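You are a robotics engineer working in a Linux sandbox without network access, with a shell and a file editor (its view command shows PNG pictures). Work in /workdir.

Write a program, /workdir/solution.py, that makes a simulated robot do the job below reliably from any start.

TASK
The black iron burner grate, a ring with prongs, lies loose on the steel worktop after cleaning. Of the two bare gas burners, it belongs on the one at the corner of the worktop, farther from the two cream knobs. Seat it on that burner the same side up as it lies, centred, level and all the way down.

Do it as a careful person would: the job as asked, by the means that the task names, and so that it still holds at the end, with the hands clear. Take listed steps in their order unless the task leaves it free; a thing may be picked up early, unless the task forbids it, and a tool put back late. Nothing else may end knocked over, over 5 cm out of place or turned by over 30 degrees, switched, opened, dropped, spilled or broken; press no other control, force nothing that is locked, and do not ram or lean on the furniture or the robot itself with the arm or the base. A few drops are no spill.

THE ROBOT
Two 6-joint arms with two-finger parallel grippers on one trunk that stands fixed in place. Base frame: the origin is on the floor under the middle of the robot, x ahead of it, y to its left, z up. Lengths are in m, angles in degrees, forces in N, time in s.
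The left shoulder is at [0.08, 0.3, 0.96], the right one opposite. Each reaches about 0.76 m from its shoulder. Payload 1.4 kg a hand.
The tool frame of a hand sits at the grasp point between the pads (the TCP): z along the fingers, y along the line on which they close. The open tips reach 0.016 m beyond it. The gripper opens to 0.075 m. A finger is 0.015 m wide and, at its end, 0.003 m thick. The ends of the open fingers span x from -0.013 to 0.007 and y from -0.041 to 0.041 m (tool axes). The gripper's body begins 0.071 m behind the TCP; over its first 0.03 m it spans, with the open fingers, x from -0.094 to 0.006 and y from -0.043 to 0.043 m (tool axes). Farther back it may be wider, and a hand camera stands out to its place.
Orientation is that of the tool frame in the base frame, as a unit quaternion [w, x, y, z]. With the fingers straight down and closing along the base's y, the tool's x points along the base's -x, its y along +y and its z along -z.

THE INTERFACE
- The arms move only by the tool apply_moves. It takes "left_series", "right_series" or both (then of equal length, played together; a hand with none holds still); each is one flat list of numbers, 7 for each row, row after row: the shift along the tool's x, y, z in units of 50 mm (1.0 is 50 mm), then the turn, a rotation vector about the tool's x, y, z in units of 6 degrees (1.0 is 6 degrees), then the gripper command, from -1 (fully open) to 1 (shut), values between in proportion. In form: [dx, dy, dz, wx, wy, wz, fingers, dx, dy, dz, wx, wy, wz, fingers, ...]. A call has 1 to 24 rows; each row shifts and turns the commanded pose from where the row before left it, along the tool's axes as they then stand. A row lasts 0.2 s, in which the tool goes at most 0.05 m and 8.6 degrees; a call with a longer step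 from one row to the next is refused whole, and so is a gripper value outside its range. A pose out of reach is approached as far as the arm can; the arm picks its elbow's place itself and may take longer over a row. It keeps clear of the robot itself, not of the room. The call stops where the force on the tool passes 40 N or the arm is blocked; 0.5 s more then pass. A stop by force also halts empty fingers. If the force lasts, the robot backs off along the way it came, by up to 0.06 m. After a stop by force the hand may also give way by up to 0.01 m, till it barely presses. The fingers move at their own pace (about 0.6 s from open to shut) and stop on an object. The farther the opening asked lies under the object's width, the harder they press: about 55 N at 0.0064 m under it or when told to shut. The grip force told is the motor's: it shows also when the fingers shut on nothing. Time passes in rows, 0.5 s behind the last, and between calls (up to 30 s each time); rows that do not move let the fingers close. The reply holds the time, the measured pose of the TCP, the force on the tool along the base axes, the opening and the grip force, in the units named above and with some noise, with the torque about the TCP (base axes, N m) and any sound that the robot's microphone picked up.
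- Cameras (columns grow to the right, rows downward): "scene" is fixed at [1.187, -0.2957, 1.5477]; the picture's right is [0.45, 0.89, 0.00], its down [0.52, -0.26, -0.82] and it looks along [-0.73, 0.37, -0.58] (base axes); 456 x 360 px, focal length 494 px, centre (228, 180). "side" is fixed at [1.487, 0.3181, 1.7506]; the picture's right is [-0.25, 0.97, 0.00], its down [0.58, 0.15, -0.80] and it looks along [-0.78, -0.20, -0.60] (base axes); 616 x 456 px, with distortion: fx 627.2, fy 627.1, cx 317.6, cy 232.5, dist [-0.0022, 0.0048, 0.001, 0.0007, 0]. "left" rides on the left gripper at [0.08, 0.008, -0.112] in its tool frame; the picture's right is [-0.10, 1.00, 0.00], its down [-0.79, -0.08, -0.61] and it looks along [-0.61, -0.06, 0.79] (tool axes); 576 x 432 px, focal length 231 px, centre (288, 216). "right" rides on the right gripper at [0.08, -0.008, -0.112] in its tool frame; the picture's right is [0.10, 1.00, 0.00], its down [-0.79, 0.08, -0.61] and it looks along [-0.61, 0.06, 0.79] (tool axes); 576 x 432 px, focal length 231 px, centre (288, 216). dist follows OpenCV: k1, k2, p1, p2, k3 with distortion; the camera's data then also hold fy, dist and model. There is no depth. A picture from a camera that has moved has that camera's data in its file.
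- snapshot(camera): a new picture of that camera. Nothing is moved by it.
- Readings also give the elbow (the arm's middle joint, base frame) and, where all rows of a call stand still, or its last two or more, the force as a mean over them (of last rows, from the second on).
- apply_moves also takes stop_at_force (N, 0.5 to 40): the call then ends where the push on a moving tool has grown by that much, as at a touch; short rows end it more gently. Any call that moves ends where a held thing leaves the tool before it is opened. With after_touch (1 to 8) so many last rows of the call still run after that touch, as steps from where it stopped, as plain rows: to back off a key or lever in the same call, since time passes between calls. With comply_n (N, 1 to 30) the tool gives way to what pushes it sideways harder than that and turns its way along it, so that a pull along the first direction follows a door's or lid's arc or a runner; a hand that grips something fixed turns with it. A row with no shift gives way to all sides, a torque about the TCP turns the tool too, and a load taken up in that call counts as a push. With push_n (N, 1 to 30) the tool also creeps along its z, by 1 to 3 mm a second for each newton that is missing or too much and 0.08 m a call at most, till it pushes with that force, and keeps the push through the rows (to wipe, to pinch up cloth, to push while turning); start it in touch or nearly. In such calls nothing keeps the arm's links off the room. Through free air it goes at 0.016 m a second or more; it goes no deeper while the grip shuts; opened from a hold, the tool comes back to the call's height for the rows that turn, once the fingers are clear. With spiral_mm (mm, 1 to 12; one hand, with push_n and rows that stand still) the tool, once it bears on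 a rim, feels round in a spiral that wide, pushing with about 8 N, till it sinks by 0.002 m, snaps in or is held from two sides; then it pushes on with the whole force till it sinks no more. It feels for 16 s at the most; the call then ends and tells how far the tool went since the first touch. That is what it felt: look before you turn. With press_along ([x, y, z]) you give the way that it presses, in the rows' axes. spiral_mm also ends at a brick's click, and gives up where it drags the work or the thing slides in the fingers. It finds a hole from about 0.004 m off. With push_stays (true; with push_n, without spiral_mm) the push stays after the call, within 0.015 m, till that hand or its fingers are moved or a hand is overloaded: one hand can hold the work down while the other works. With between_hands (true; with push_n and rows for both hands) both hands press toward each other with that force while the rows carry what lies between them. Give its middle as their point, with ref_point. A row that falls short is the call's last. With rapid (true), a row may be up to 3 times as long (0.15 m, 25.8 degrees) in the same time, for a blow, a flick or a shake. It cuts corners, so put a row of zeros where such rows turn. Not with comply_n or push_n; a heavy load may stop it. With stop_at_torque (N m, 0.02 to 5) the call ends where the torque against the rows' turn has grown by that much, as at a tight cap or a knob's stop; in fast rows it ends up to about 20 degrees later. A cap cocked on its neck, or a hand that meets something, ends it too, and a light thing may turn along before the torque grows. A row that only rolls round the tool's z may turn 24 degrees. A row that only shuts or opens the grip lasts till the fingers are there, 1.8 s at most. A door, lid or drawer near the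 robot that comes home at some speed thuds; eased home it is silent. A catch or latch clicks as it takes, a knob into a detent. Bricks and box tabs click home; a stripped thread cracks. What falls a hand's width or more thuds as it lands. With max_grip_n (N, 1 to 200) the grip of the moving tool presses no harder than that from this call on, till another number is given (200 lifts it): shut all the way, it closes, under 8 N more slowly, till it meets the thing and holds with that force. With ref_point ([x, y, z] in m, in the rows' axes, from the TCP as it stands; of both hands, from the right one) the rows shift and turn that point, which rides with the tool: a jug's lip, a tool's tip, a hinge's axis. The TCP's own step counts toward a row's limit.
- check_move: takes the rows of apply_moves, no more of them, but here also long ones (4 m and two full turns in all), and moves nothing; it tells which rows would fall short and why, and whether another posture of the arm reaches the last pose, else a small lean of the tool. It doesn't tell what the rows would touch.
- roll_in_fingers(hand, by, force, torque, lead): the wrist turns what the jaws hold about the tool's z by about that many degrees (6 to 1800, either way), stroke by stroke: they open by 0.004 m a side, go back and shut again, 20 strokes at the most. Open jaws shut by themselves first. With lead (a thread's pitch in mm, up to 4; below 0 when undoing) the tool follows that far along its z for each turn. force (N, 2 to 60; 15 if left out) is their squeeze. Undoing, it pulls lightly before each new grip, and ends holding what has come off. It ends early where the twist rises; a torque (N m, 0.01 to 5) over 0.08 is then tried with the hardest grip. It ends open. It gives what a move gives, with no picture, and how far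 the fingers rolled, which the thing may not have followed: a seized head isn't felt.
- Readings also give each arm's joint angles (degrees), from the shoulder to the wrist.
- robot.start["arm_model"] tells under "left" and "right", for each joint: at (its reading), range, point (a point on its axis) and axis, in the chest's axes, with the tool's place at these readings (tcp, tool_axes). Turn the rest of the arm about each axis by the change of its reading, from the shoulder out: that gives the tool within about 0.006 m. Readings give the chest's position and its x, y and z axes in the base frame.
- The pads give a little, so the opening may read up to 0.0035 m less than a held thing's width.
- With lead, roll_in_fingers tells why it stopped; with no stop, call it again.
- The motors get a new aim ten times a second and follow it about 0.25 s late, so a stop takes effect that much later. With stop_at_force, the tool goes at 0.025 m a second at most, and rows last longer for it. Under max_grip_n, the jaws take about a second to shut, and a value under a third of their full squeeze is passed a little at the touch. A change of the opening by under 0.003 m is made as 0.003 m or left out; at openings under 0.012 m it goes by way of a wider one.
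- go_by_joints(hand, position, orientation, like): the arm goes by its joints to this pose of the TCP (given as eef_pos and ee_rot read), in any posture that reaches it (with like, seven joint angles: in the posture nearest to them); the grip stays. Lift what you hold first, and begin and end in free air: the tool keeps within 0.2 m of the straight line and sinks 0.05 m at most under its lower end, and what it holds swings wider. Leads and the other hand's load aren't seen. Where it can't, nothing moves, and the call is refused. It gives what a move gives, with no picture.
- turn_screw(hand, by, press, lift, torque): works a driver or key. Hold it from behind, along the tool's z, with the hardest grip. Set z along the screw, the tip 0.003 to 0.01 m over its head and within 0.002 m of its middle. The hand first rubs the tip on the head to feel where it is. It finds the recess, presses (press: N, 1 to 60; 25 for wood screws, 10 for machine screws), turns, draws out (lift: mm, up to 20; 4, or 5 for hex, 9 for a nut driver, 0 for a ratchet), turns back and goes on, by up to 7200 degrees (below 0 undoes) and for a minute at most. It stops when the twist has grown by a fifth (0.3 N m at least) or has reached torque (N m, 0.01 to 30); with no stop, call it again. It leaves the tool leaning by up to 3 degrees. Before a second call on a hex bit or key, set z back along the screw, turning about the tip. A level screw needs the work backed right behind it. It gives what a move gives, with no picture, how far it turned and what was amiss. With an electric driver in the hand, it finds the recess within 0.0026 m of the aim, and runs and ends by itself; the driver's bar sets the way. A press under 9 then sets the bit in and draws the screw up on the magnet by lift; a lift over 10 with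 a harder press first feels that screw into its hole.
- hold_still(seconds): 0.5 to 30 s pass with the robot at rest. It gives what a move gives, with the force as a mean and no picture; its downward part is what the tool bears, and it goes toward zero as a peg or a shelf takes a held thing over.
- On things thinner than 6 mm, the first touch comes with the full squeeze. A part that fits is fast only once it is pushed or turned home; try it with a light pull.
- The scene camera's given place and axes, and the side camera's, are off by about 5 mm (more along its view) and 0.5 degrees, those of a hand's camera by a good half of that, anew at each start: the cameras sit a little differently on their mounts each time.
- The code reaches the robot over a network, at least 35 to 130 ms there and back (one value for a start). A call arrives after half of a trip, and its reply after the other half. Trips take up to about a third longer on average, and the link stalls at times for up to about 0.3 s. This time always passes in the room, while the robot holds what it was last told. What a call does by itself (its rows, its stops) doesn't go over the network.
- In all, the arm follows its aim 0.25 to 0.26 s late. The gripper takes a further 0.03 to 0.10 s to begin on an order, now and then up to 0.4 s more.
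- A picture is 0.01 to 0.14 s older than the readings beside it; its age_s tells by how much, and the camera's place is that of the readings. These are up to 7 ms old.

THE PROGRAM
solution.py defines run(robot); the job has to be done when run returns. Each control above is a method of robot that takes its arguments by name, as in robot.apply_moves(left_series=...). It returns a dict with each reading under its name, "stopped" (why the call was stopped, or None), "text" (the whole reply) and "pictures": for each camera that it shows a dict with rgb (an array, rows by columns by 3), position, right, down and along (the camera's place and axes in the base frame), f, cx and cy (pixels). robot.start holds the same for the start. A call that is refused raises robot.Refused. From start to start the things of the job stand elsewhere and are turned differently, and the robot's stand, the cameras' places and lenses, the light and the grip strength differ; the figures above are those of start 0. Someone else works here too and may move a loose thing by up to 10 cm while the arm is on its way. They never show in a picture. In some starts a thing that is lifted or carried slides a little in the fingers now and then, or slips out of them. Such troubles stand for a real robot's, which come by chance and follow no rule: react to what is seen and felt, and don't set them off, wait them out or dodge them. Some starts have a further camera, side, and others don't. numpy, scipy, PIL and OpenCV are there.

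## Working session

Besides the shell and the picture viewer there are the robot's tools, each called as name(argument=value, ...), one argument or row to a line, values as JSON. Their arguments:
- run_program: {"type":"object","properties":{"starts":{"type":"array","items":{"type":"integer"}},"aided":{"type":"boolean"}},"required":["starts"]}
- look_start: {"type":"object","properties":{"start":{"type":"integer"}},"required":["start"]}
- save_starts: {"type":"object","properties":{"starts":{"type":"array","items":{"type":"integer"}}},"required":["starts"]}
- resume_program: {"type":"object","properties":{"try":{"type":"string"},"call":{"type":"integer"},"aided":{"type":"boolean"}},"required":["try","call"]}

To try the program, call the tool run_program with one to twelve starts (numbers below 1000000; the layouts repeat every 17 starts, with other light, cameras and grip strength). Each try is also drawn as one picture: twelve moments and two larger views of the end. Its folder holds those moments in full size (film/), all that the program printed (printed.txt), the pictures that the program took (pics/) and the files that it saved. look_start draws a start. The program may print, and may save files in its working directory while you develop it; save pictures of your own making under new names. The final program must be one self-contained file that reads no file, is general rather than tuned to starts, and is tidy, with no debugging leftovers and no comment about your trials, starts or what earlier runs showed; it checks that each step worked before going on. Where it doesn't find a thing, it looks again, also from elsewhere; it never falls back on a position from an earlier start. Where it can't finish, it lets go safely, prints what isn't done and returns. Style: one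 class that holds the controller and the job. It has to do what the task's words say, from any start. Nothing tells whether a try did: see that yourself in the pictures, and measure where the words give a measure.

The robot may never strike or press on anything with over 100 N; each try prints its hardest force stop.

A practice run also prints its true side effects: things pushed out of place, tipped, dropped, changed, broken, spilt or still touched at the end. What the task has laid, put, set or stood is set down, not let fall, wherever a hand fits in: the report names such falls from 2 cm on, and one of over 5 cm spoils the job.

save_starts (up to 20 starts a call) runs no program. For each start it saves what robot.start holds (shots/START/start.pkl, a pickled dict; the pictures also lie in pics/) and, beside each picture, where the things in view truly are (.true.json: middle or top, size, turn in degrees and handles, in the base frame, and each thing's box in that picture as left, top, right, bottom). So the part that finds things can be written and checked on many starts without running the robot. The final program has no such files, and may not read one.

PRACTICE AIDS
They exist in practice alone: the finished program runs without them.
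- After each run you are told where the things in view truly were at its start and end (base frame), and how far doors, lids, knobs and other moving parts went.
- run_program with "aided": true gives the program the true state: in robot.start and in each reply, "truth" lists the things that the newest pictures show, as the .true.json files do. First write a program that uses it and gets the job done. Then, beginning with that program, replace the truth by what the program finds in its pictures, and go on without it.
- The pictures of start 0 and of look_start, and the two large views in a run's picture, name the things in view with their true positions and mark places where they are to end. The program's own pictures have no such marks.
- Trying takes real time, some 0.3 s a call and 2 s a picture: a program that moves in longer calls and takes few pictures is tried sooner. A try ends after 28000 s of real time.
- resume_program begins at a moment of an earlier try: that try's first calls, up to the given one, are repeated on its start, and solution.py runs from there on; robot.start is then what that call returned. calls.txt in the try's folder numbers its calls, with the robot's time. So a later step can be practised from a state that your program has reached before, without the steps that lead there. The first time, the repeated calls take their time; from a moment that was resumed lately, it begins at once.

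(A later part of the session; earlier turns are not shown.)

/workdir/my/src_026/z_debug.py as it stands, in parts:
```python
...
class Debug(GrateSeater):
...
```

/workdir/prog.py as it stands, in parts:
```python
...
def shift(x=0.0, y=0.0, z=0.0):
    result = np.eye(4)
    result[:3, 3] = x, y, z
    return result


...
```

```bash
cd /workdir && cat build.sh; echo ----; cat x_off.py; echo ----; cat x_scene.py; echo ----; cat tr.sh; echo ---; cat pr.sh; echo; cat ends.py; ls runs | tail -20; ls src
```

```text
cd /workdir; cat src/a_vision.py src/b_arm.py src/c_job.py > prog.py
if [ "$1" = final ]; then cp prog.py solution.py; else cat prog.py src/z_debug.py "$@" > solution.py; fi
python -c "import solution"
----

# leave the grate off centre over the bowl once, then go on normally
_plan = plan_carry; STATE = dict(done=False)
def plan_carry(arms, grate, burner, misses):
    leg = _plan(arms, grate, burner, misses)
    if leg and leg.seats and not STATE['done']:
        k = int(abs(LOG[0][2]['left_eef_pos'][0] * 1e4) + abs(LOG[0][2]['right_eef_pos'][1] * 1e4)) % 4
        d = [(0, -0.05), (-0.01, -0.042), (-0.02, -0.055), (0.0, -0.03)][k]
        say('OFFSET', d); leg.end = shift(*d) @ leg.end; leg.seats = False; STATE['done'] = True
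    return leg
----

_init = Debug.__init__
def __init__(s, r): _init(s, r); s.cameras = ['scene']
Debug.__init__ = __init__
----
sed -E 's/ +/ /g; s/\[ /[/g; s/ \]/]/g; s/ lag\[[^]]*\]//' runs/$1/trace.txt
---
sed -E 's/ q=\[[^]]*\] stop=None//; s/ right p=/ /; s/ +/ /g' $1/printed.txt | awk '/^$/{next} /^ grate/{printf "%s",$0; next} {printf "\n%s",$0}' | cut -c1-220

import sys,glob,json,cv2,numpy as np,re,os
ims=[]
for r in sorted(glob.glob('runs/'+sys.argv[1]+'_*')):
    f=sorted(glob.glob(r+'/pics/*scene.png'))[-1]; c=json.load(open(f[:-4]+'.json')); im=cv2.imread(f)
    n=int(r.split('start')[1]); t=json.load(open(sorted(glob.glob(f'shots/{n%17}/**/*.true.json',recursive=True),key=os.path.getsize)[-1]))
    p=np.array([x for x in t['things'] if 'seat' in x['name']][0]['top'])-c['position']
    u,v=[int(c['f']*(p@c[a])/(p@c['along'])+c[b]) for a,b in (('right','cx'),('down','cy'))]
    im=cv2.copyMakeBorder(im,150,150,150,150,cv2.BORDER_CONSTANT)[v+65:v+235,u+40:u+260]
    im=cv2.resize(im,None,fx=2,fy=2,interpolation=cv2.INTER_CUBIC); cv2.putText(im,f"{n}{'' if glob.glob(r+'/pics/*side.png') else ' no side'}",(5,22),0,.7,(0,255,255),2); ims.append(im)
while len(ims)%4: ims.append(0*ims[0])
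cv2.imwrite(f'my/ends_{sys.argv[1]}.png',np.vstack([np.hstack(ims[k:k+4]) for k in range(0,len(ims),4)]))
025_start78
025_start79
025_start80
025_start81
025_start91
026_start209
026_start218
026_start219
026_start221
026_start222
026_start226
026_start235
026_start236
026_start243
026_start260
026_start277
026_start39
027_start124
027_start141
027_start209
a_vision.py
b_arm.py
c_job.py
z_debug.py
```

```bash
cd /workdir && cat src/z_debug.py && cat > x_bias.py <<'EOF'

# a steady placing error that the cameras don't see while the grate is held
_end_as_read = end_as_read
def end_as_read(arm, leg, start):
    return shift(0.0, 0.0055) @ _end_as_read(arm, leg, start)
_afar = Debug.look_from_afar
def look_from_afar(s, freedom):
    return None if s.hand_at_work else _afar(s, freedom)
Debug.look_from_afar = look_from_afar
EOF
bash build.sh x_bias.py
```

```text
# ================= development only
import pickle, traceback
np.set_printoptions(suppress=True, linewidth=250)
LOG, LINES = [], []
def say(*a): LINES.append(' '.join(str(x) for x in a))
def truth_of(r, name='burner grate'):
    for t in r.get('truth') or []:
        if isinstance(t, dict) and t.get('name') == name: return t
class Proxy:
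    def __init__(s, r): s.r = r; s.start = r.start; s.Refused = r.Refused; LOG.append(('start', None, r.start))
    def __getattr__(s, n):
        def f(**kw):
            o = getattr(s.r, n)(**kw); LOG.append((n, kw, o)); return o
        return f
_fit = fit; FITS = []
def fit(*a, **k):
    o = _fit(*a, **k); FITS.append(o); return o
class Debug(GrateSeater):
    def play(s, rows):
        try: super().play(rows)
        finally:
            r = s.readings; t = truth_of(r)
            who = [f.name for f in traceback.extract_stack() if f.name in ('take','carry','place','ease_down','clear_hands','set_grip','survey','set_down')]
            for h in rows:
                a = s.arms[h]; T = s.tool(h); q, m = joints_for(a, T); d = difference(T, a.goal)
                LOG.append(('state', h, dict(goal=a.goal, command=a.command, load=a.load, trim=a.trim.copy(), burden=a.burden, tool=T, who=who, truth=t)))
                say(f"{r['time']:5.1f} {who[-1] if who else '':8s} {h[0]} n{len(rows[h]):2d} p{T[:3,3].round(3)} e{(d[:3]*1000).round(1)}{(d[3:]/DEG).round(1)} lag{((joints_for(a,a.command)[0]-q)/DEG).round(1)} m{m*1000:.0f} F{length(np.array(r[h+'_contact_force'])):.0f} w{r[h+'_grip_width']*1000:.1f}",
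                    r['stopped'] or '', f"| {t['centre'][:2]} y{t['yaw']} t{t['tilt']} {t['foot_top_z']}" if t else '')
    def truth_rel(s):
        t = truth_of(s.readings); b = truth_of(LOG[0][2], "right burner's grate seat")
        return f"true{((np.array(t['centre'])-b['top'])[:2]*1000).round()} t{t['tilt']}" if t and b else ''
    def look_from_afar(s, fr):
        o = super().look_from_afar(fr); say('  afar', o and f"{((o[0]-o[1])[:2,3]*1000).round(1)} yaw{(heading(o[0])/DEG+45)%90-45:.0f} sl{slant(o[0])/DEG:.1f}", NEAR, s.truth_rel()); NEAR.clear()
        LOG.append(('afar', dict(s.burners), o)); return o
    def look_by_hand(s, *a):
        o = super().look_by_hand(*a); say('  byhand', a, o and f"{o[0][:3,3].round(3)} {((o[0]-o[1])[:2,3]*1000).round(1)} yaw{(heading(o[0])/DEG+45)%90-45:.0f}", NEAR, s.truth_rel()); NEAR.clear(); return o
    def sight(s, hand, guess, dark, *a, **k):
        n = len(FITS); G = None
        try:
            G = super().sight(hand, guess, dark, *a, **k); return G
        finally:
            F = FITS[n:]; b = max(F[1:], key=lambda f: f.count); d = difference(b.pose, guess)
            say(f"  sight fing{F[0].share:.2f}{((inverse(F[0].pose)@s.tool(hand))[:3,3]*1000).round(1)} sh{[round(float(f.share),2) for f in F[1:]]} n{b.count} doubt{b.doubt*1000:.1f} d{(d[:3]*1000).round(1)}{(d[3:]/DEG).round(1)}")
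            LOG.append(('sight', hand, dict(guess=guess, dark=dark, pose=b.pose, ok=G is not None, tool=s.tool(hand), mount=s.arms[hand].mount, opening=s.opening(hand))))
    def take(s, leg, grate, burner):
        T = grate @ leg.hold
        say(f"== {leg.hand} tilt{np.arccos(-T[2,2])/DEG:.0f} az{np.arctan2(T[1,2],T[0,2])/DEG:.0f} at{T[:3,3].round(3)} turn{difference(leg.end,leg.start)[5]/DEG:.0f} to{(inverse(burner)@leg.end@inverse(leg.hold))[:2,3].round(3)} {'PINCH' if leg.kind == PINCH else ''} sf{[round(1000*a.shortfall) for a in s.arms.values()]}")
        LOG.append(('leg', leg, (grate, burner))); return super().take(leg, grate, burner)
    def check_hold(s, leg):
        super().check_hold(leg); t = truth_of(s.readings)
        if TILTS and t and s.arms[leg.hand].load:
            G = shift(*np.array(t['centre'])-[0,0,.012]) @ turn(z=t['yaw']*DEG); T = s.tool(leg.hand); inward = unit((T@inverse(leg.hold)-T)[:3,3]*[1,1,0]); fwd = unit(T[:3,2]*[1,1,0]); o=[]
            for c, B in s.burners.items():
                v = s.view(c); v.hidden |= silhouette(v, arm_shape(s.arms[leg.hand], T), np.eye(4)); g = shift(*B[:3,3]-truth_of(LOG[0][2], "right burner's grate seat")['top'])@G
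                f = fit(v, GRATE, g, FREE*[1,1,.05,1,1,1], (4,4,3,3,2,2), grate_with_bowl(g,B)); o.append(f"{(-f.pose[:3,2]@inward/DEG):.1f},{(-f.pose[:3,2]@fwd/DEG):.1f} n{f.count}")
            n=(T@inverse(leg.hold))[:3,2]
            say('  rise inward,fwd', o, f"read {-n@inward/DEG:.1f},{-n@fwd/DEG:.1f}", t['tilt'], t['foot_top_z'])
TILTS = False; NEAR = []; _find = find_grate
def find_grate(v, b, f):
    o = _find(v, b, f); NEAR.append(o and f"{((o.pose-b)[:2,3]*1000).round(1)} sh{o.share:.2f} n{o.count}"); return o
_print = print
def print(*a): say('>>', *a); _print(*a)
def run(robot):
    try: Debug(Proxy(robot)).work()
    except Exception: say(traceback.format_exc()); print(traceback.format_exc()[-600:])
    pickle.dump(LOG, open('log.pkl', 'wb')); open('trace.txt', 'w').write('\n'.join(LINES) + '\n')
```

run_program(
  starts=[209,3,8,12],
  aided=true,
)

```text
start 209: the program ran to its end; ended at 224 s after 149 calls; force stops 0; side effects: none; picture: runs/028_start209/film.png
truly, at the start (base frame, m): burner grate middle [0.678, -0.224, 0.922], turned -165.0 degrees; right burner's grate seat top [0.679, 0.107, 0.91], turned -180.0 degrees; oven temperature dial middle [0.661, 0.22, 0.726], turned to 0.0 degrees (shut 0.0, open 260.0); drip bowl middle [0.679, 0.107, 0.893], turned -180.0 degrees
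truly, at the end (base frame, m): burner grate middle [0.678, 0.107, 0.92], turned -83.0 degrees; right burner's grate seat top [0.679, 0.107, 0.91], turned -180.0 degrees
truly, parts that move: oven temperature dial turns from 0 (shut) to 260 (open) degrees: 0 at the start, 0 to 0 on the way, 0 at the end; oven mode dial turns from 0 (shut) to 270 (open) degrees: 0 at the start, 0 to 0 on the way, 0 at the end
Done: the grate was last seen 2 mm from the corner burner's middle.

start 3: the program ran to its end; ended at 118 s after 71 calls; force stops 0; side effects: none; picture: runs/028_start3/film.png
truly, at the start (base frame, m): burner grate middle [0.572, -0.08, 0.922], turned -176.0 degrees; right burner's grate seat top [0.629, 0.157, 0.91], turned -180.0 degrees; oven temperature dial middle [0.611, 0.27, 0.726], turned to 0.0 degrees (shut 0.0, open 260.0); drip bowl middle [0.629, 0.157, 0.893], turned -180.0 degrees
truly, at the end (base frame, m): burner grate middle [0.626, 0.155, 0.92], turned -177.0 degrees; right burner's grate seat top [0.629, 0.157, 0.91], turned -180.0 degrees
truly, parts that move: oven temperature dial turns from 0 (shut) to 260 (open) degrees: 0 at the start, 0 to 0 on the way, 0 at the end
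A step failed: stopped in row 9 (left hand): the held thing left the tool; the commanded pose is now the measured one.
A step failed: stopped in row 7 (left hand): the held thing left the tool; the commanded pose is now the measured one.
Done: the grate was last seen 2 mm from the corner burner's middle.

start 8: the program ran to its end; ended at 141 s after 93 calls; force stops 0; side effects: none; picture: runs/028_start8/film.png
truly, at the start (base frame, m): burner grate middle [0.562, -0.128, 0.922], turned -11.0 degrees; right burner's grate seat top [0.629, 0.107, 0.91], turned -180.0 degrees; oven temperature dial middle [0.611, 0.22, 0.726], turned to 0.0 degrees (shut 0.0, open 260.0); drip bowl middle [0.629, 0.107, 0.893], turned -180.0 degrees
truly, at the end (base frame, m): burner grate middle [0.629, 0.108, 0.92], turned 2.0 degrees; right burner's grate seat top [0.629, 0.107, 0.91], turned -180.0 degrees
truly, parts that move: oven temperature dial turns from 0 (shut) to 260 (open) degrees: 0 at the start, 0 to 0 on the way, 0 at the end; oven mode dial turns from 0 (shut) to 270 (open) degrees: 0 at the start, 0 to 0 on the way, 0 at the end
Done: the grate was last seen 2 mm from the corner burner's middle.

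start 12: the program ran to its end; ended at 129 s after 83 calls; force stops 0; side effects: none; picture: runs/028_start12/film.png
truly, at the start (base frame, m): burner grate middle [0.572, -0.093, 0.922], turned -148.0 degrees; right burner's grate seat top [0.629, 0.157, 0.91], turned -180.0 degrees; oven temperature dial middle [0.611, 0.27, 0.726], turned to 0.0 degrees (shut 0.0, open 260.0); drip bowl middle [0.629, 0.157, 0.893], turned -180.0 degrees
truly, at the end (base frame, m): burner grate middle [0.629, 0.159, 0.92], turned -95.0 degrees; right burner's grate seat top [0.629, 0.157, 0.91], turned -180.0 degrees
truly, parts that move: oven temperature dial turns from 0 (shut) to 260 (open) degrees: 0 at the start, 0 to 0 on the way, 0 at the end
Done: the grate was last seen 3 mm from the corner burner's middle.
```

```bash
cd /workdir && for s in 209 3 8 12; do echo "--- $s"; bash tr.sh 028_start$s | grep -E "afar|==|>>" | cut -c1-200; done
```

```text
--- 209
 afar [-0.2 -332.3] yaw15 sl0.0 ['[-1.2 -327.1] sh0.98 n791', '[-3.2 -330.4] sh0.96 n738'] true[-1. -331.] t0
== right tilt44 az15 at[0.643 -0.134 0.929] turn66 to[-0.045 -0.15] sf[0, 0]
 afar [-46. -150.1] yaw-9 sl0.0 ['[-44.8 -150.8] sh0.97 n712', '[-47.2 -149.4] sh0.92 n632'] true[-47. -148.] t0
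== left tilt48 az-9 at[0.636 0.051 0.929] turn0 to[0. -0.] sf[0, 5]
 afar [-0.7 9.3] yaw-9 sl0.0 ['[-1.2 9.4] sh0.98 n185', '[-0.2 9.3] sh0.99 n158'] true[-1. 10.] t0
== left tilt48 az-9 at[0.681 0.211 0.929] turn15 to[-0. 0.] sf[13, 5]
 afar [-0.9 4.9] yaw7 sl0.0 ['[-1.1 5.2] sh0.98 n152', '[-0.7 4.6] sh0.91 n131'] true[-1. 6.] t0
== left tilt48 az7 at[0.656 0.206 0.929] turn-0 to[0.001 -0.004] sf[14, 5]
 afar [2.7 6.8] yaw7 sl0.0 ['[2.4 7.3] sh1.00 n152', '[3.1 6.2] sh0.86 n124'] true[3. 7.] t0
== left tilt48 az7 at[0.658 0.208 0.929] turn-0 to[-0.002 -0.009] sf[13, 5]
 afar [-1.1 -1.2] yaw7 sl0.0 ['[-1.1 -1.] sh0.93 n168', '[-1.3 -1.4] sh0.89 n135'] true[-1. 0.] t0
>> Done: the grate was last seen 2 mm from the corner burner's middle.
--- 3
 afar [-55.6 -236.4] yaw5 sl0.0 ['[-71.2 -254.4] sh0.96 n814', '[-57.1 -232.9] sh0.92 n724'] true[-57. -237.] t0
== left tilt40 az5 at[0.558 0.018 0.928] turn-0 to[0. -0.] sf[0, 0]
>> A step failed: stopped in row 9 (left hand): the held thing left the tool; the commanded pose is now the measured one.
 afar [-27.2 -172.9] yaw4 sl0.0 ['[-27.1 -171.9] sh0.95 n700', '[-27.3 -174.] sh0.94 n618'] true[-28. -173.] t0
== left tilt40 az4 at[0.587 0.081 0.928] turn-0 to[-0. -0.] sf[7, 0]
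>> A step failed: stopped in row 7 (left hand): the held thing left the tool; the commanded pose is now the measured one.
 afar [-19. -145.4] yaw4 sl0.0 ['[-19. -144.5] sh0.95 n607', '[-19. -146.4] sh0.92 n547'] true[-20. -146.] t0
== left tilt40 az4 at[0.596 0.109 0.928] turn0 to[-0. 0.] sf[4, 0]
 afar [-2.5 -0.2] yaw3 sl0.0 ['[-1.8 0.6] sh0.90 n214', '[-3.5 -1.3] sh0.87 n139'] true[-3. -2.] t0
>> Done: the grate was last seen 2 mm from the corner burner's middle.
--- 8
 afar [-66.8 -234.4] yaw-11 sl0.0 ['[-52.7 -247.4] sh0.98 n826', '[-43.2 -250.3] sh0.97 n869'] true[-67. -235.] t0
== left tilt44 az-11 at[0.575 -0.027 0.924] turn-0 to[-0. 0.] sf[0, 0]
 afar [-1.8 5.] yaw-10 sl0.0 ['[-1.8 4.5] sh0.93 n182', '[-1.8 5.6] sh0.95 n140'] true[-2. 4.] t0
== left tilt40 az-10 at[0.639 0.213 0.924] turn11 to[-0. 0.] sf[10, 0]
 afar [0.3 7.4] yaw1 sl0.0 ['[0.4 6.8] sh0.93 n180', '[0.2 8.] sh0.96 n182'] true[0. 7.] t0
== left tilt40 az1 at[0.622 0.215 0.924] turn0 to[-0. -0.006] sf[4, 0]
 afar [-0.5 2.2] yaw2 sl0.0 ['[-0.5 1.5] sh0.92 n172', '[-0.6 2.8] sh0.96 n183'] true[0. 1.] t0
>> Done: the grate was last seen 2 mm from the corner burner's middle.
--- 12
 afar [-56.8 -249.2] yaw32 sl0.0 ['[-71.8 -264.7] sh0.98 n734', '[-53.7 -250.4] sh0.93 n817'] true[-57. -250.] t0
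== left tilt48 az-58 at[0.493 -0.136 0.934] turn54 to[0. 0.] sf[0, 0]
 afar [-5.6 -3.5] yaw-5 sl0.0 ['[-5.7 -3.1] sh0.81 n204', '[-5.4 -4.] sh0.94 n138'] true[-5. -4.] t0
== left tilt40 az-5 at[0.63 0.246 0.936] turn-0 to[0. -0.] sf[0, 0]
 afar [-0.7 3.9] yaw-5 sl0.0 ['[-0.6 4.5] sh0.91 n189', '[-0.8 3.2] sh0.95 n141'] true[-1. 3.] t0
== left tilt40 az-5 at[0.635 0.254 0.936] turn-0 to[0. -0.003] sf[0, 0]
 afar [0.2 2.9] yaw-5 sl0.0 ['[0.4 3.6] sh0.93 n189', '[-0.1 2.] sh0.95 n140'] true[0. 2.] t0
>> Done: the grate was last seen 3 mm from the corner burner's middle.
```

```bash
cd /workdir && bash build.sh final && cp solution.py my/final_029.py && mkdir -p my/src_029 && cp src/* my/src_029/ && md5sum solution.py && grep -n -E "pickle|open\(|truth|Debug" solution.py; python -m pyflakes solution.py 2>&1 | head
```

```text
974cf810875402ce22dd1b08636784b8  solution.py
python3.13: No module named pyflakes
```

run_program(
  starts=[300,301,302,303,304,305,306,307,308,309,310,311],
)

```text
start 300: the program ran to its end; ended at 65 s after 46 calls; force stops 0; side effects: none; picture: runs/029_start300/film.png
truly, at the start (base frame, m): burner grate middle [0.608, -0.162, 0.922], turned 117.0 degrees; right burner's grate seat top [0.629, 0.057, 0.91], turned -180.0 degrees; oven temperature dial middle [0.611, 0.17, 0.726], turned to 0.0 degrees (shut 0.0, open 260.0); drip bowl middle [0.629, 0.057, 0.893], turned -180.0 degrees
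truly, at the end (base frame, m): burner grate middle [0.629, 0.058, 0.92], turned 92.0 degrees; right burner's grate seat top [0.629, 0.057, 0.91], turned -180.0 degrees
truly, parts that move: oven temperature dial turns from 0 (shut) to 260 (open) degrees: 0 at the start, 0 to 0 on the way, 0 at the end; oven mode dial turns from 0 (shut) to 270 (open) degrees: 0 at the start, 0 to 0 on the way, 0 at the end
Done: the grate was last seen 2 mm from the corner burner's middle.

start 301: the program ran to its end; ended at 94 s after 58 calls; force stops 0; side effects: none; picture: runs/029_start301/film.png
truly, at the start (base frame, m): burner grate middle [0.572, -0.093, 0.922], turned -148.0 degrees; right burner's grate seat top [0.629, 0.157, 0.91], turned -180.0 degrees; drip bowl middle [0.629, 0.157, 0.893], turned -180.0 degrees
truly, at the end (base frame, m): burner grate middle [0.629, 0.159, 0.92], turned -108.0 degrees; right burner's grate seat top [0.629, 0.157, 0.91], turned -180.0 degrees
A step failed: stopped in row 16 (left hand): the held thing left the tool; the commanded pose is now the measured one.
Done: the grate was last seen 1 mm from the corner burner's middle.

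start 302: the program ran to its end; ended at 55 s after 35 calls; force stops 0; side effects: none; picture: runs/029_start302/film.png
truly, at the start (base frame, m): burner grate middle [0.595, -0.159, 0.922], turned -32.0 degrees; right burner's grate seat top [0.629, 0.057, 0.91], turned -180.0 degrees; oven temperature dial middle [0.611, 0.17, 0.726], turned to 0.0 degrees (shut 0.0, open 260.0); drip bowl middle [0.629, 0.057, 0.893], turned -180.0 degrees
truly, at the end (base frame, m): burner grate middle [0.627, 0.057, 0.92], turned -4.0 degrees; right burner's grate seat top [0.629, 0.057, 0.91], turned -180.0 degrees
truly, parts that move: oven temperature dial turns from 0 (shut) to 260 (open) degrees: 0 at the start, 0 to 0 on the way, 0 at the end
Done: the grate was last seen 3 mm from the corner burner's middle.

start 303: the program ran to its end; ended at 143 s after 84 calls; force stops 0; side effects: none; picture: runs/029_start303/film.png
truly, at the start (base frame, m): burner grate middle [0.675, -0.17, 0.922], turned -151.0 degrees; right burner's grate seat top [0.679, 0.157, 0.91], turned -180.0 degrees; oven temperature dial middle [0.661, 0.27, 0.726], turned to 0.0 degrees (shut 0.0, open 260.0); drip bowl middle [0.679, 0.157, 0.893], turned -180.0 degrees
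truly, at the end (base frame, m): burner grate middle [0.678, 0.159, 0.92], turned -89.0 degrees; right burner's grate seat top [0.679, 0.157, 0.91], turned -180.0 degrees
truly, parts that move: oven temperature dial turns from 0 (shut) to 260 (open) degrees: 0 at the start, 0 to 0 on the way, 0 at the end
A step failed: the grate isn't where it was seen.
Done: the grate was last seen 2 mm from the corner burner's middle.

start 304: the program ran to its end; ended at 130 s after 90 calls; force stops 0; side effects: none; picture: runs/029_start304/film.png
truly, at the start (base frame, m): burner grate middle [0.686, -0.162, 0.922], turned -117.0 degrees; right burner's grate seat top [0.679, 0.157, 0.91], turned -180.0 degrees; drip bowl middle [0.679, 0.157, 0.893], turned -180.0 degrees
truly, at the end (base frame, m): burner grate middle [0.68, 0.155, 0.92], turned -90.0 degrees; right burner's grate seat top [0.679, 0.157, 0.91], turned -180.0 degrees
A step failed: stopped in row 1 (left hand): the held thing left the tool; the commanded pose is now the measured one.
Done: the grate was last seen 3 mm from the corner burner's middle.

start 305: the program ran to its end; ended at 66 s after 39 calls; force stops 0; side effects: none; picture: runs/029_start305/film.png
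truly, at the start (base frame, m): burner grate middle [0.598, -0.068, 0.922], turned 47.0 degrees; right burner's grate seat top [0.629, 0.157, 0.91], turned -180.0 degrees; oven temperature dial middle [0.611, 0.27, 0.726], turned to 0.0 degrees (shut 0.0, open 260.0); drip bowl middle [0.629, 0.157, 0.893], turned -180.0 degrees
truly, at the end (base frame, m): burner grate middle [0.63, 0.156, 0.92], turned 70.0 degrees; right burner's grate seat top [0.629, 0.157, 0.91], turned -180.0 degrees
truly, parts that move: oven temperature dial turns from 0 (shut) to 260 (open) degrees: 0 at the start, 0 to 0 on the way, 0 at the end
Done: the grate was last seen 1 mm from the corner burner's middle.

start 306: the program ran to its end; ended at 111 s after 74 calls; force stops 0; side effects: none; picture: runs/029_start306/film.png
truly, at the start (base frame, m): burner grate middle [0.615, -0.113, 0.922], turned -146.0 degrees; right burner's grate seat top [0.629, 0.207, 0.91], turned -180.0 degrees; drip bowl middle [0.629, 0.207, 0.893], turned -180.0 degrees; oven temperature dial middle [0.611, 0.32, 0.726], turned to 0.0 degrees (shut 0.0, open 260.0)
truly, at the end (base frame, m): burner grate middle [0.627, 0.21, 0.92], turned -100.0 degrees; right burner's grate seat top [0.629, 0.207, 0.91], turned -180.0 degrees
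truly, parts that move: oven temperature dial turns from 0 (shut) to 260 (open) degrees: 0 at the start, 0 to 0 on the way, 0 at the end; oven mode dial turns from 0 (shut) to 270 (open) degrees: 0 at the start, 0 to 0 on the way, 0 at the end
Done: the grate was last seen 3 mm from the corner burner's middle.

start 307: the program ran to its end; ended at 96 s after 61 calls; force stops 0; side effects: none; picture: runs/029_start307/film.png
truly, at the start (base frame, m): burner grate middle [0.595, -0.207, 0.922], turned 61.0 degrees; right burner's grate seat top [0.629, 0.107, 0.91], turned -180.0 degrees; oven temperature dial middle [0.611, 0.22, 0.726], turned to 0.0 degrees (shut 0.0, open 260.0); drip bowl middle [0.629, 0.107, 0.893], turned -180.0 degrees
truly, at the end (base frame, m): burner grate middle [0.63, 0.107, 0.92], turned 91.0 degrees; right burner's grate seat top [0.629, 0.107, 0.91], turned -180.0 degrees
truly, parts that move: oven temperature dial turns from 0 (shut) to 260 (open) degrees: 0 at the start, 0 to 0 on the way, 0 at the end
Done: the grate was last seen 1 mm from the corner burner's middle.

start 308: the program ran to its end; ended at 93 s after 57 calls; force stops 0; side effects: none; picture: runs/029_start308/film.png
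truly, at the start (base frame, m): burner grate middle [0.6, -0.106, 0.922], turned 3.0 degrees; right burner's grate seat top [0.629, 0.107, 0.91], turned -180.0 degrees; oven temperature dial middle [0.611, 0.22, 0.726], turned to 0.0 degrees (shut 0.0, open 260.0); drip bowl middle [0.629, 0.107, 0.893], turned -180.0 degrees
truly, at the end (base frame, m): burner grate middle [0.63, 0.107, 0.92], turned -8.0 degrees; right burner's grate seat top [0.629, 0.107, 0.91], turned -180.0 degrees
truly, parts that move: oven temperature dial turns from 0 (shut) to 260 (open) degrees: 0 at the start, 0 to 0 on the way, 0 at the end; oven mode dial turns from 0 (shut) to 270 (open) degrees: 0 at the start, 0 to 0 on the way, 0 at the end
Done: the grate was last seen 1 mm from the corner burner's middle.

start 309: the program ran to its end; ended at 60 s after 39 calls; force stops 0; side effects: none; picture: runs/029_start309/film.png
truly, at the start (base frame, m): burner grate middle [0.572, -0.08, 0.922], turned -176.0 degrees; right burner's grate seat top [0.629, 0.157, 0.91], turned -180.0 degrees; oven temperature dial middle [0.611, 0.27, 0.726], turned to 0.0 degrees (shut 0.0, open 260.0); drip bowl middle [0.629, 0.157, 0.893], turned -180.0 degrees
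truly, at the end (base frame, m): burner grate middle [0.63, 0.159, 0.92], turned -175.0 degrees; right burner's grate seat top [0.629, 0.157, 0.91], turned -180.0 degrees
truly, parts that move: oven temperature dial turns from 0 (shut) to 260 (open) degrees: 0 at the start, 0 to 0 on the way, 0 at the end; oven mode dial turns from 0 (shut) to 270 (open) degrees: 0 at the start, 0 to 0 on the way, 0 at the end
Done: the grate was last seen 0 mm from the corner burner's middle.

start 310: the program ran to its end; ended at 120 s after 80 calls; force stops 0; side effects: none; picture: runs/029_start310/film.png
truly, at the start (base frame, m): burner grate middle [0.558, -0.156, 0.922], turned 96.0 degrees; right burner's grate seat top [0.629, 0.107, 0.91], turned -180.0 degrees; oven temperature dial middle [0.611, 0.22, 0.726], turned to 0.0 degrees (shut 0.0, open 260.0); drip bowl middle [0.629, 0.107, 0.893], turned -180.0 degrees
truly, at the end (base frame, m): burner grate middle [0.629, 0.106, 0.92], turned 91.0 degrees; right burner's grate seat top [0.629, 0.107, 0.91], turned -180.0 degrees
truly, parts that move: oven temperature dial turns from 0 (shut) to 260 (open) degrees: 0 at the start, 0 to 0 on the way, 0 at the end; oven mode dial turns from 0 (shut) to 270 (open) degrees: 0 at the start, 0 to 0 on the way, 0 at the end
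A step failed: the grate isn't where it was seen.
Done: the grate was last seen 0 mm from the corner burner's middle.

start 311: the program ran to its end; ended at 167 s after 105 calls; force stops 0; side effects: none; picture: runs/029_start311/film.png
truly, at the start (base frame, m): burner grate middle [0.678, -0.224, 0.922], turned -165.0 degrees; right burner's grate seat top [0.679, 0.107, 0.91], turned -180.0 degrees; oven temperature dial middle [0.661, 0.22, 0.726], turned to 0.0 degrees (shut 0.0, open 260.0); drip bowl middle [0.679, 0.107, 0.893], turned -180.0 degrees
truly, at the end (base frame, m): burner grate middle [0.679, 0.108, 0.92], turned -178.0 degrees; right burner's grate seat top [0.679, 0.107, 0.91], turned -180.0 degrees
truly, parts that move: oven temperature dial turns from 0 (shut) to 260 (open) degrees: 0 at the start, 0 to 0 on the way, 0 at the end
A step failed: the grate isn't where it was seen.
Done: the grate was last seen 1 mm from the corner burner's middle.
```

run_program(
  starts=[312,313,314,315,316,4001,12345,77777,246810,500002,868686,999983],
)

```text
start 312: the program ran to its end; ended at 107 s after 65 calls; force stops 0; side effects: none; picture: runs/030_start312/film.png
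truly, at the start (base frame, m): burner grate middle [0.628, -0.179, 0.922], turned 158.0 degrees; right burner's grate seat top [0.629, 0.107, 0.91], turned -180.0 degrees; oven temperature dial middle [0.611, 0.22, 0.726], turned to 0.0 degrees (shut 0.0, open 260.0); drip bowl middle [0.629, 0.107, 0.893], turned -180.0 degrees
truly, at the end (base frame, m): burner grate middle [0.63, 0.108, 0.92], turned -178.0 degrees; right burner's grate seat top [0.629, 0.107, 0.91], turned -180.0 degrees
truly, parts that move: oven temperature dial turns from 0 (shut) to 260 (open) degrees: 0 at the start, 0 to 0 on the way, 0 at the end
Done: the grate was last seen 2 mm from the corner burner's middle.

start 313: the program ran to its end; ended at 70 s after 44 calls; force stops 0; side effects: none; picture: runs/030_start313/film.png
truly, at the start (base frame, m): burner grate middle [0.582, -0.121, 0.922], turned 111.0 degrees; right burner's grate seat top [0.629, 0.157, 0.91], turned -180.0 degrees; drip bowl middle [0.629, 0.157, 0.893], turned -180.0 degrees
truly, at the end (base frame, m): burner grate middle [0.63, 0.158, 0.92], turned 176.0 degrees; right burner's grate seat top [0.629, 0.157, 0.91], turned -180.0 degrees
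Done: the grate was last seen 2 mm from the corner burner's middle.

start 314: the program ran to its end; ended at 55 s after 35 calls; force stops 0; side effects: none; picture: runs/030_start314/film.png
truly, at the start (base frame, m): burner grate middle [0.562, -0.128, 0.922], turned -11.0 degrees; right burner's grate seat top [0.629, 0.107, 0.91], turned -180.0 degrees; oven temperature dial middle [0.611, 0.22, 0.726], turned to 0.0 degrees (shut 0.0, open 260.0); drip bowl middle [0.629, 0.107, 0.893], turned -180.0 degrees
truly, at the end (base frame, m): burner grate middle [0.629, 0.107, 0.92], turned -11.0 degrees; right burner's grate seat top [0.629, 0.107, 0.91], turned -180.0 degrees
truly, parts that move: oven temperature dial turns from 0 (shut) to 260 (open) degrees: 0 at the start, 0 to 0 on the way, 0 at the end; oven mode dial turns from 0 (shut) to 270 (open) degrees: 0 at the start, 0 to 0 on the way, 0 at the end
Done: the grate was last seen 1 mm from the corner burner's middle.

start 315: the program ran to its end; ended at 61 s after 38 calls; force stops 0; side effects: none; picture: runs/030_start315/film.png
truly, at the start (base frame, m): burner grate middle [0.596, -0.1, 0.922], turned 17.0 degrees; right burner's grate seat top [0.629, 0.107, 0.91], turned -180.0 degrees; oven temperature dial middle [0.611, 0.22, 0.726], turned to 0.0 degrees (shut 0.0, open 260.0); drip bowl middle [0.629, 0.107, 0.893], turned -180.0 degrees
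truly, at the end (base frame, m): burner grate middle [0.629, 0.106, 0.92], turned 80.0 degrees; right burner's grate seat top [0.629, 0.107, 0.91], turned -180.0 degrees
truly, parts that move: oven temperature dial turns from 0 (shut) to 260 (open) degrees: 0 at the start, 0 to 0 on the way, 0 at the end; oven mode dial turns from 0 (shut) to 270 (open) degrees: 0 at the start, 0 to 0 on the way, 0 at the end
Done: the grate was last seen 1 mm from the corner burner's middle.

start 316: the program ran to its end; ended at 49 s after 32 calls; force stops 0; side effects: none; picture: runs/030_start316/film.png
truly, at the start (base frame, m): burner grate middle [0.576, -0.171, 0.922], turned -77.0 degrees; right burner's grate seat top [0.629, 0.057, 0.91], turned -180.0 degrees; drip bowl middle [0.629, 0.057, 0.893], turned -180.0 degrees
truly, at the end (base frame, m): burner grate middle [0.626, 0.057, 0.92], turned -89.0 degrees; right burner's grate seat top [0.629, 0.057, 0.91], turned -180.0 degrees
Done: the grate was last seen 2 mm from the corner burner's middle.

start 4001: the program ran to its end; ended at 93 s after 57 calls; force stops 0; side effects: none; picture: runs/030_start4001/film.png
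truly, at the start (base frame, m): burner grate middle [0.628, -0.179, 0.922], turned 158.0 degrees; right burner's grate seat top [0.629, 0.107, 0.91], turned -180.0 degrees; oven temperature dial middle [0.611, 0.22, 0.726], turned to 0.0 degrees (shut 0.0, open 260.0); drip bowl middle [0.629, 0.107, 0.893], turned -180.0 degrees
truly, at the end (base frame, m): burner grate middle [0.627, 0.109, 0.92], turned -180.0 degrees; right burner's grate seat top [0.629, 0.107, 0.91], turned -180.0 degrees
truly, parts that move: oven temperature dial turns from 0 (shut) to 260 (open) degrees: 0 at the start, 0 to 0 on the way, 0 at the end
Done: the grate was last seen 2 mm from the corner burner's middle.

start 12345: the program ran to its end; ended at 56 s after 38 calls; force stops 0; side effects: none; picture: runs/030_start12345/film.png
truly, at the start (base frame, m): burner grate middle [0.572, -0.08, 0.922], turned -176.0 degrees; right burner's grate seat top [0.629, 0.157, 0.91], turned -180.0 degrees; drip bowl middle [0.629, 0.157, 0.893], turned -180.0 degrees
truly, at the end (base frame, m): burner grate middle [0.629, 0.158, 0.92], turned -175.0 degrees; right burner's grate seat top [0.629, 0.157, 0.91], turned -180.0 degrees
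Done: the grate was last seen 1 mm from the corner burner's middle.

start 77777: the program ran to its end; ended at 59 s after 42 calls; force stops 0; side effects: none; picture: runs/030_start77777/film.png
truly, at the start (base frame, m): burner grate middle [0.6, -0.106, 0.922], turned 3.0 degrees; right burner's grate seat top [0.629, 0.107, 0.91], turned -180.0 degrees; oven temperature dial middle [0.611, 0.22, 0.726], turned to 0.0 degrees (shut 0.0, open 260.0); drip bowl middle [0.629, 0.107, 0.893], turned -180.0 degrees
truly, at the end (base frame, m): burner grate middle [0.63, 0.107, 0.92], turned 2.0 degrees; right burner's grate seat top [0.629, 0.107, 0.91], turned -180.0 degrees
truly, parts that move: oven temperature dial turns from 0 (shut) to 260 (open) degrees: 0 at the start, 0 to 0 on the way, 0 at the end; oven mode dial turns from 0 (shut) to 270 (open) degrees: 0 at the start, 0 to 0 on the way, 0 at the end
Done: the grate was last seen 1 mm from the corner burner's middle.

start 246810: the program ran to its end; ended at 128 s after 89 calls; force stops 0; side effects: none; picture: runs/030_start246810/film.png
truly, at the start (base frame, m): burner grate middle [0.558, -0.156, 0.922], turned 96.0 degrees; right burner's grate seat top [0.629, 0.107, 0.91], turned -180.0 degrees; oven temperature dial middle [0.611, 0.22, 0.726], turned to 0.0 degrees (shut 0.0, open 260.0); drip bowl middle [0.629, 0.107, 0.893], turned -180.0 degrees
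truly, at the end (base frame, m): burner grate middle [0.629, 0.107, 0.92], turned 91.0 degrees; right burner's grate seat top [0.629, 0.107, 0.91], turned -180.0 degrees
truly, parts that move: oven temperature dial turns from 0 (shut) to 260 (open) degrees: 0 at the start, 0 to 0 on the way, 0 at the end; oven mode dial turns from 0 (shut) to 270 (open) degrees: 0 at the start, 0 to 0 on the way, 0 at the end
A step failed: stopped in row 9 (left hand): the held thing left the tool; the commanded pose is now the measured one.
Done: the grate was last seen 1 mm from the corner burner's middle.

start 500002: the program ran to its end; ended at 114 s after 77 calls; force stops 0; side effects: none; picture: runs/030_start500002/film.png
truly, at the start (base frame, m): burner grate middle [0.686, -0.162, 0.922], turned -117.0 degrees; right burner's grate seat top [0.679, 0.157, 0.91], turned -180.0 degrees; drip bowl middle [0.679, 0.157, 0.893], turned -180.0 degrees
truly, at the end (base frame, m): burner grate middle [0.681, 0.157, 0.92], turned -89.0 degrees; right burner's grate seat top [0.679, 0.157, 0.91], turned -180.0 degrees
Done: the grate was last seen 2 mm from the corner burner's middle.

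start 868686: the program ran to its end; ended at 66 s after 47 calls; force stops 0; side effects: none; picture: runs/030_start868686/film.png
truly, at the start (base frame, m): burner grate middle [0.572, -0.08, 0.922], turned -176.0 degrees; right burner's grate seat top [0.629, 0.157, 0.91], turned -180.0 degrees; oven temperature dial middle [0.611, 0.27, 0.726], turned to 0.0 degrees (shut 0.0, open 260.0); drip bowl middle [0.629, 0.157, 0.893], turned -180.0 degrees
truly, at the end (base frame, m): burner grate middle [0.629, 0.156, 0.92], turned -175.0 degrees; right burner's grate seat top [0.629, 0.157, 0.91], turned -180.0 degrees
truly, parts that move: oven temperature dial turns from 0 (shut) to 260 (open) degrees: 0 at the start, 0 to 0 on the way, 0 at the end
Done: the grate was last seen 1 mm from the corner burner's middle.

start 999983: the program ran to its end; ended at 67 s after 42 calls; force stops 0; side effects: none; picture: runs/030_start999983/film.png
truly, at the start (base frame, m): burner grate middle [0.596, -0.1, 0.922], turned 17.0 degrees; right burner's grate seat top [0.629, 0.107, 0.91], turned -180.0 degrees; oven temperature dial middle [0.611, 0.22, 0.726], turned to 0.0 degrees (shut 0.0, open 260.0); drip bowl middle [0.629, 0.107, 0.893], turned -180.0 degrees
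truly, at the end (base frame, m): burner grate middle [0.628, 0.107, 0.92], turned 80.0 degrees; right burner's grate seat top [0.629, 0.107, 0.91], turned -180.0 degrees
truly, parts that move: oven temperature dial turns from 0 (shut) to 260 (open) degrees: 0 at the start, 0 to 0 on the way, 0 at the end
Done: the grate was last seen 0 mm from the corner burner's middle.
```

```bash
cd /workdir && python ends.py 029 && python ends.py 030 && md5sum solution.py
```

```text
974cf810875402ce22dd1b08636784b8  solution.py
```

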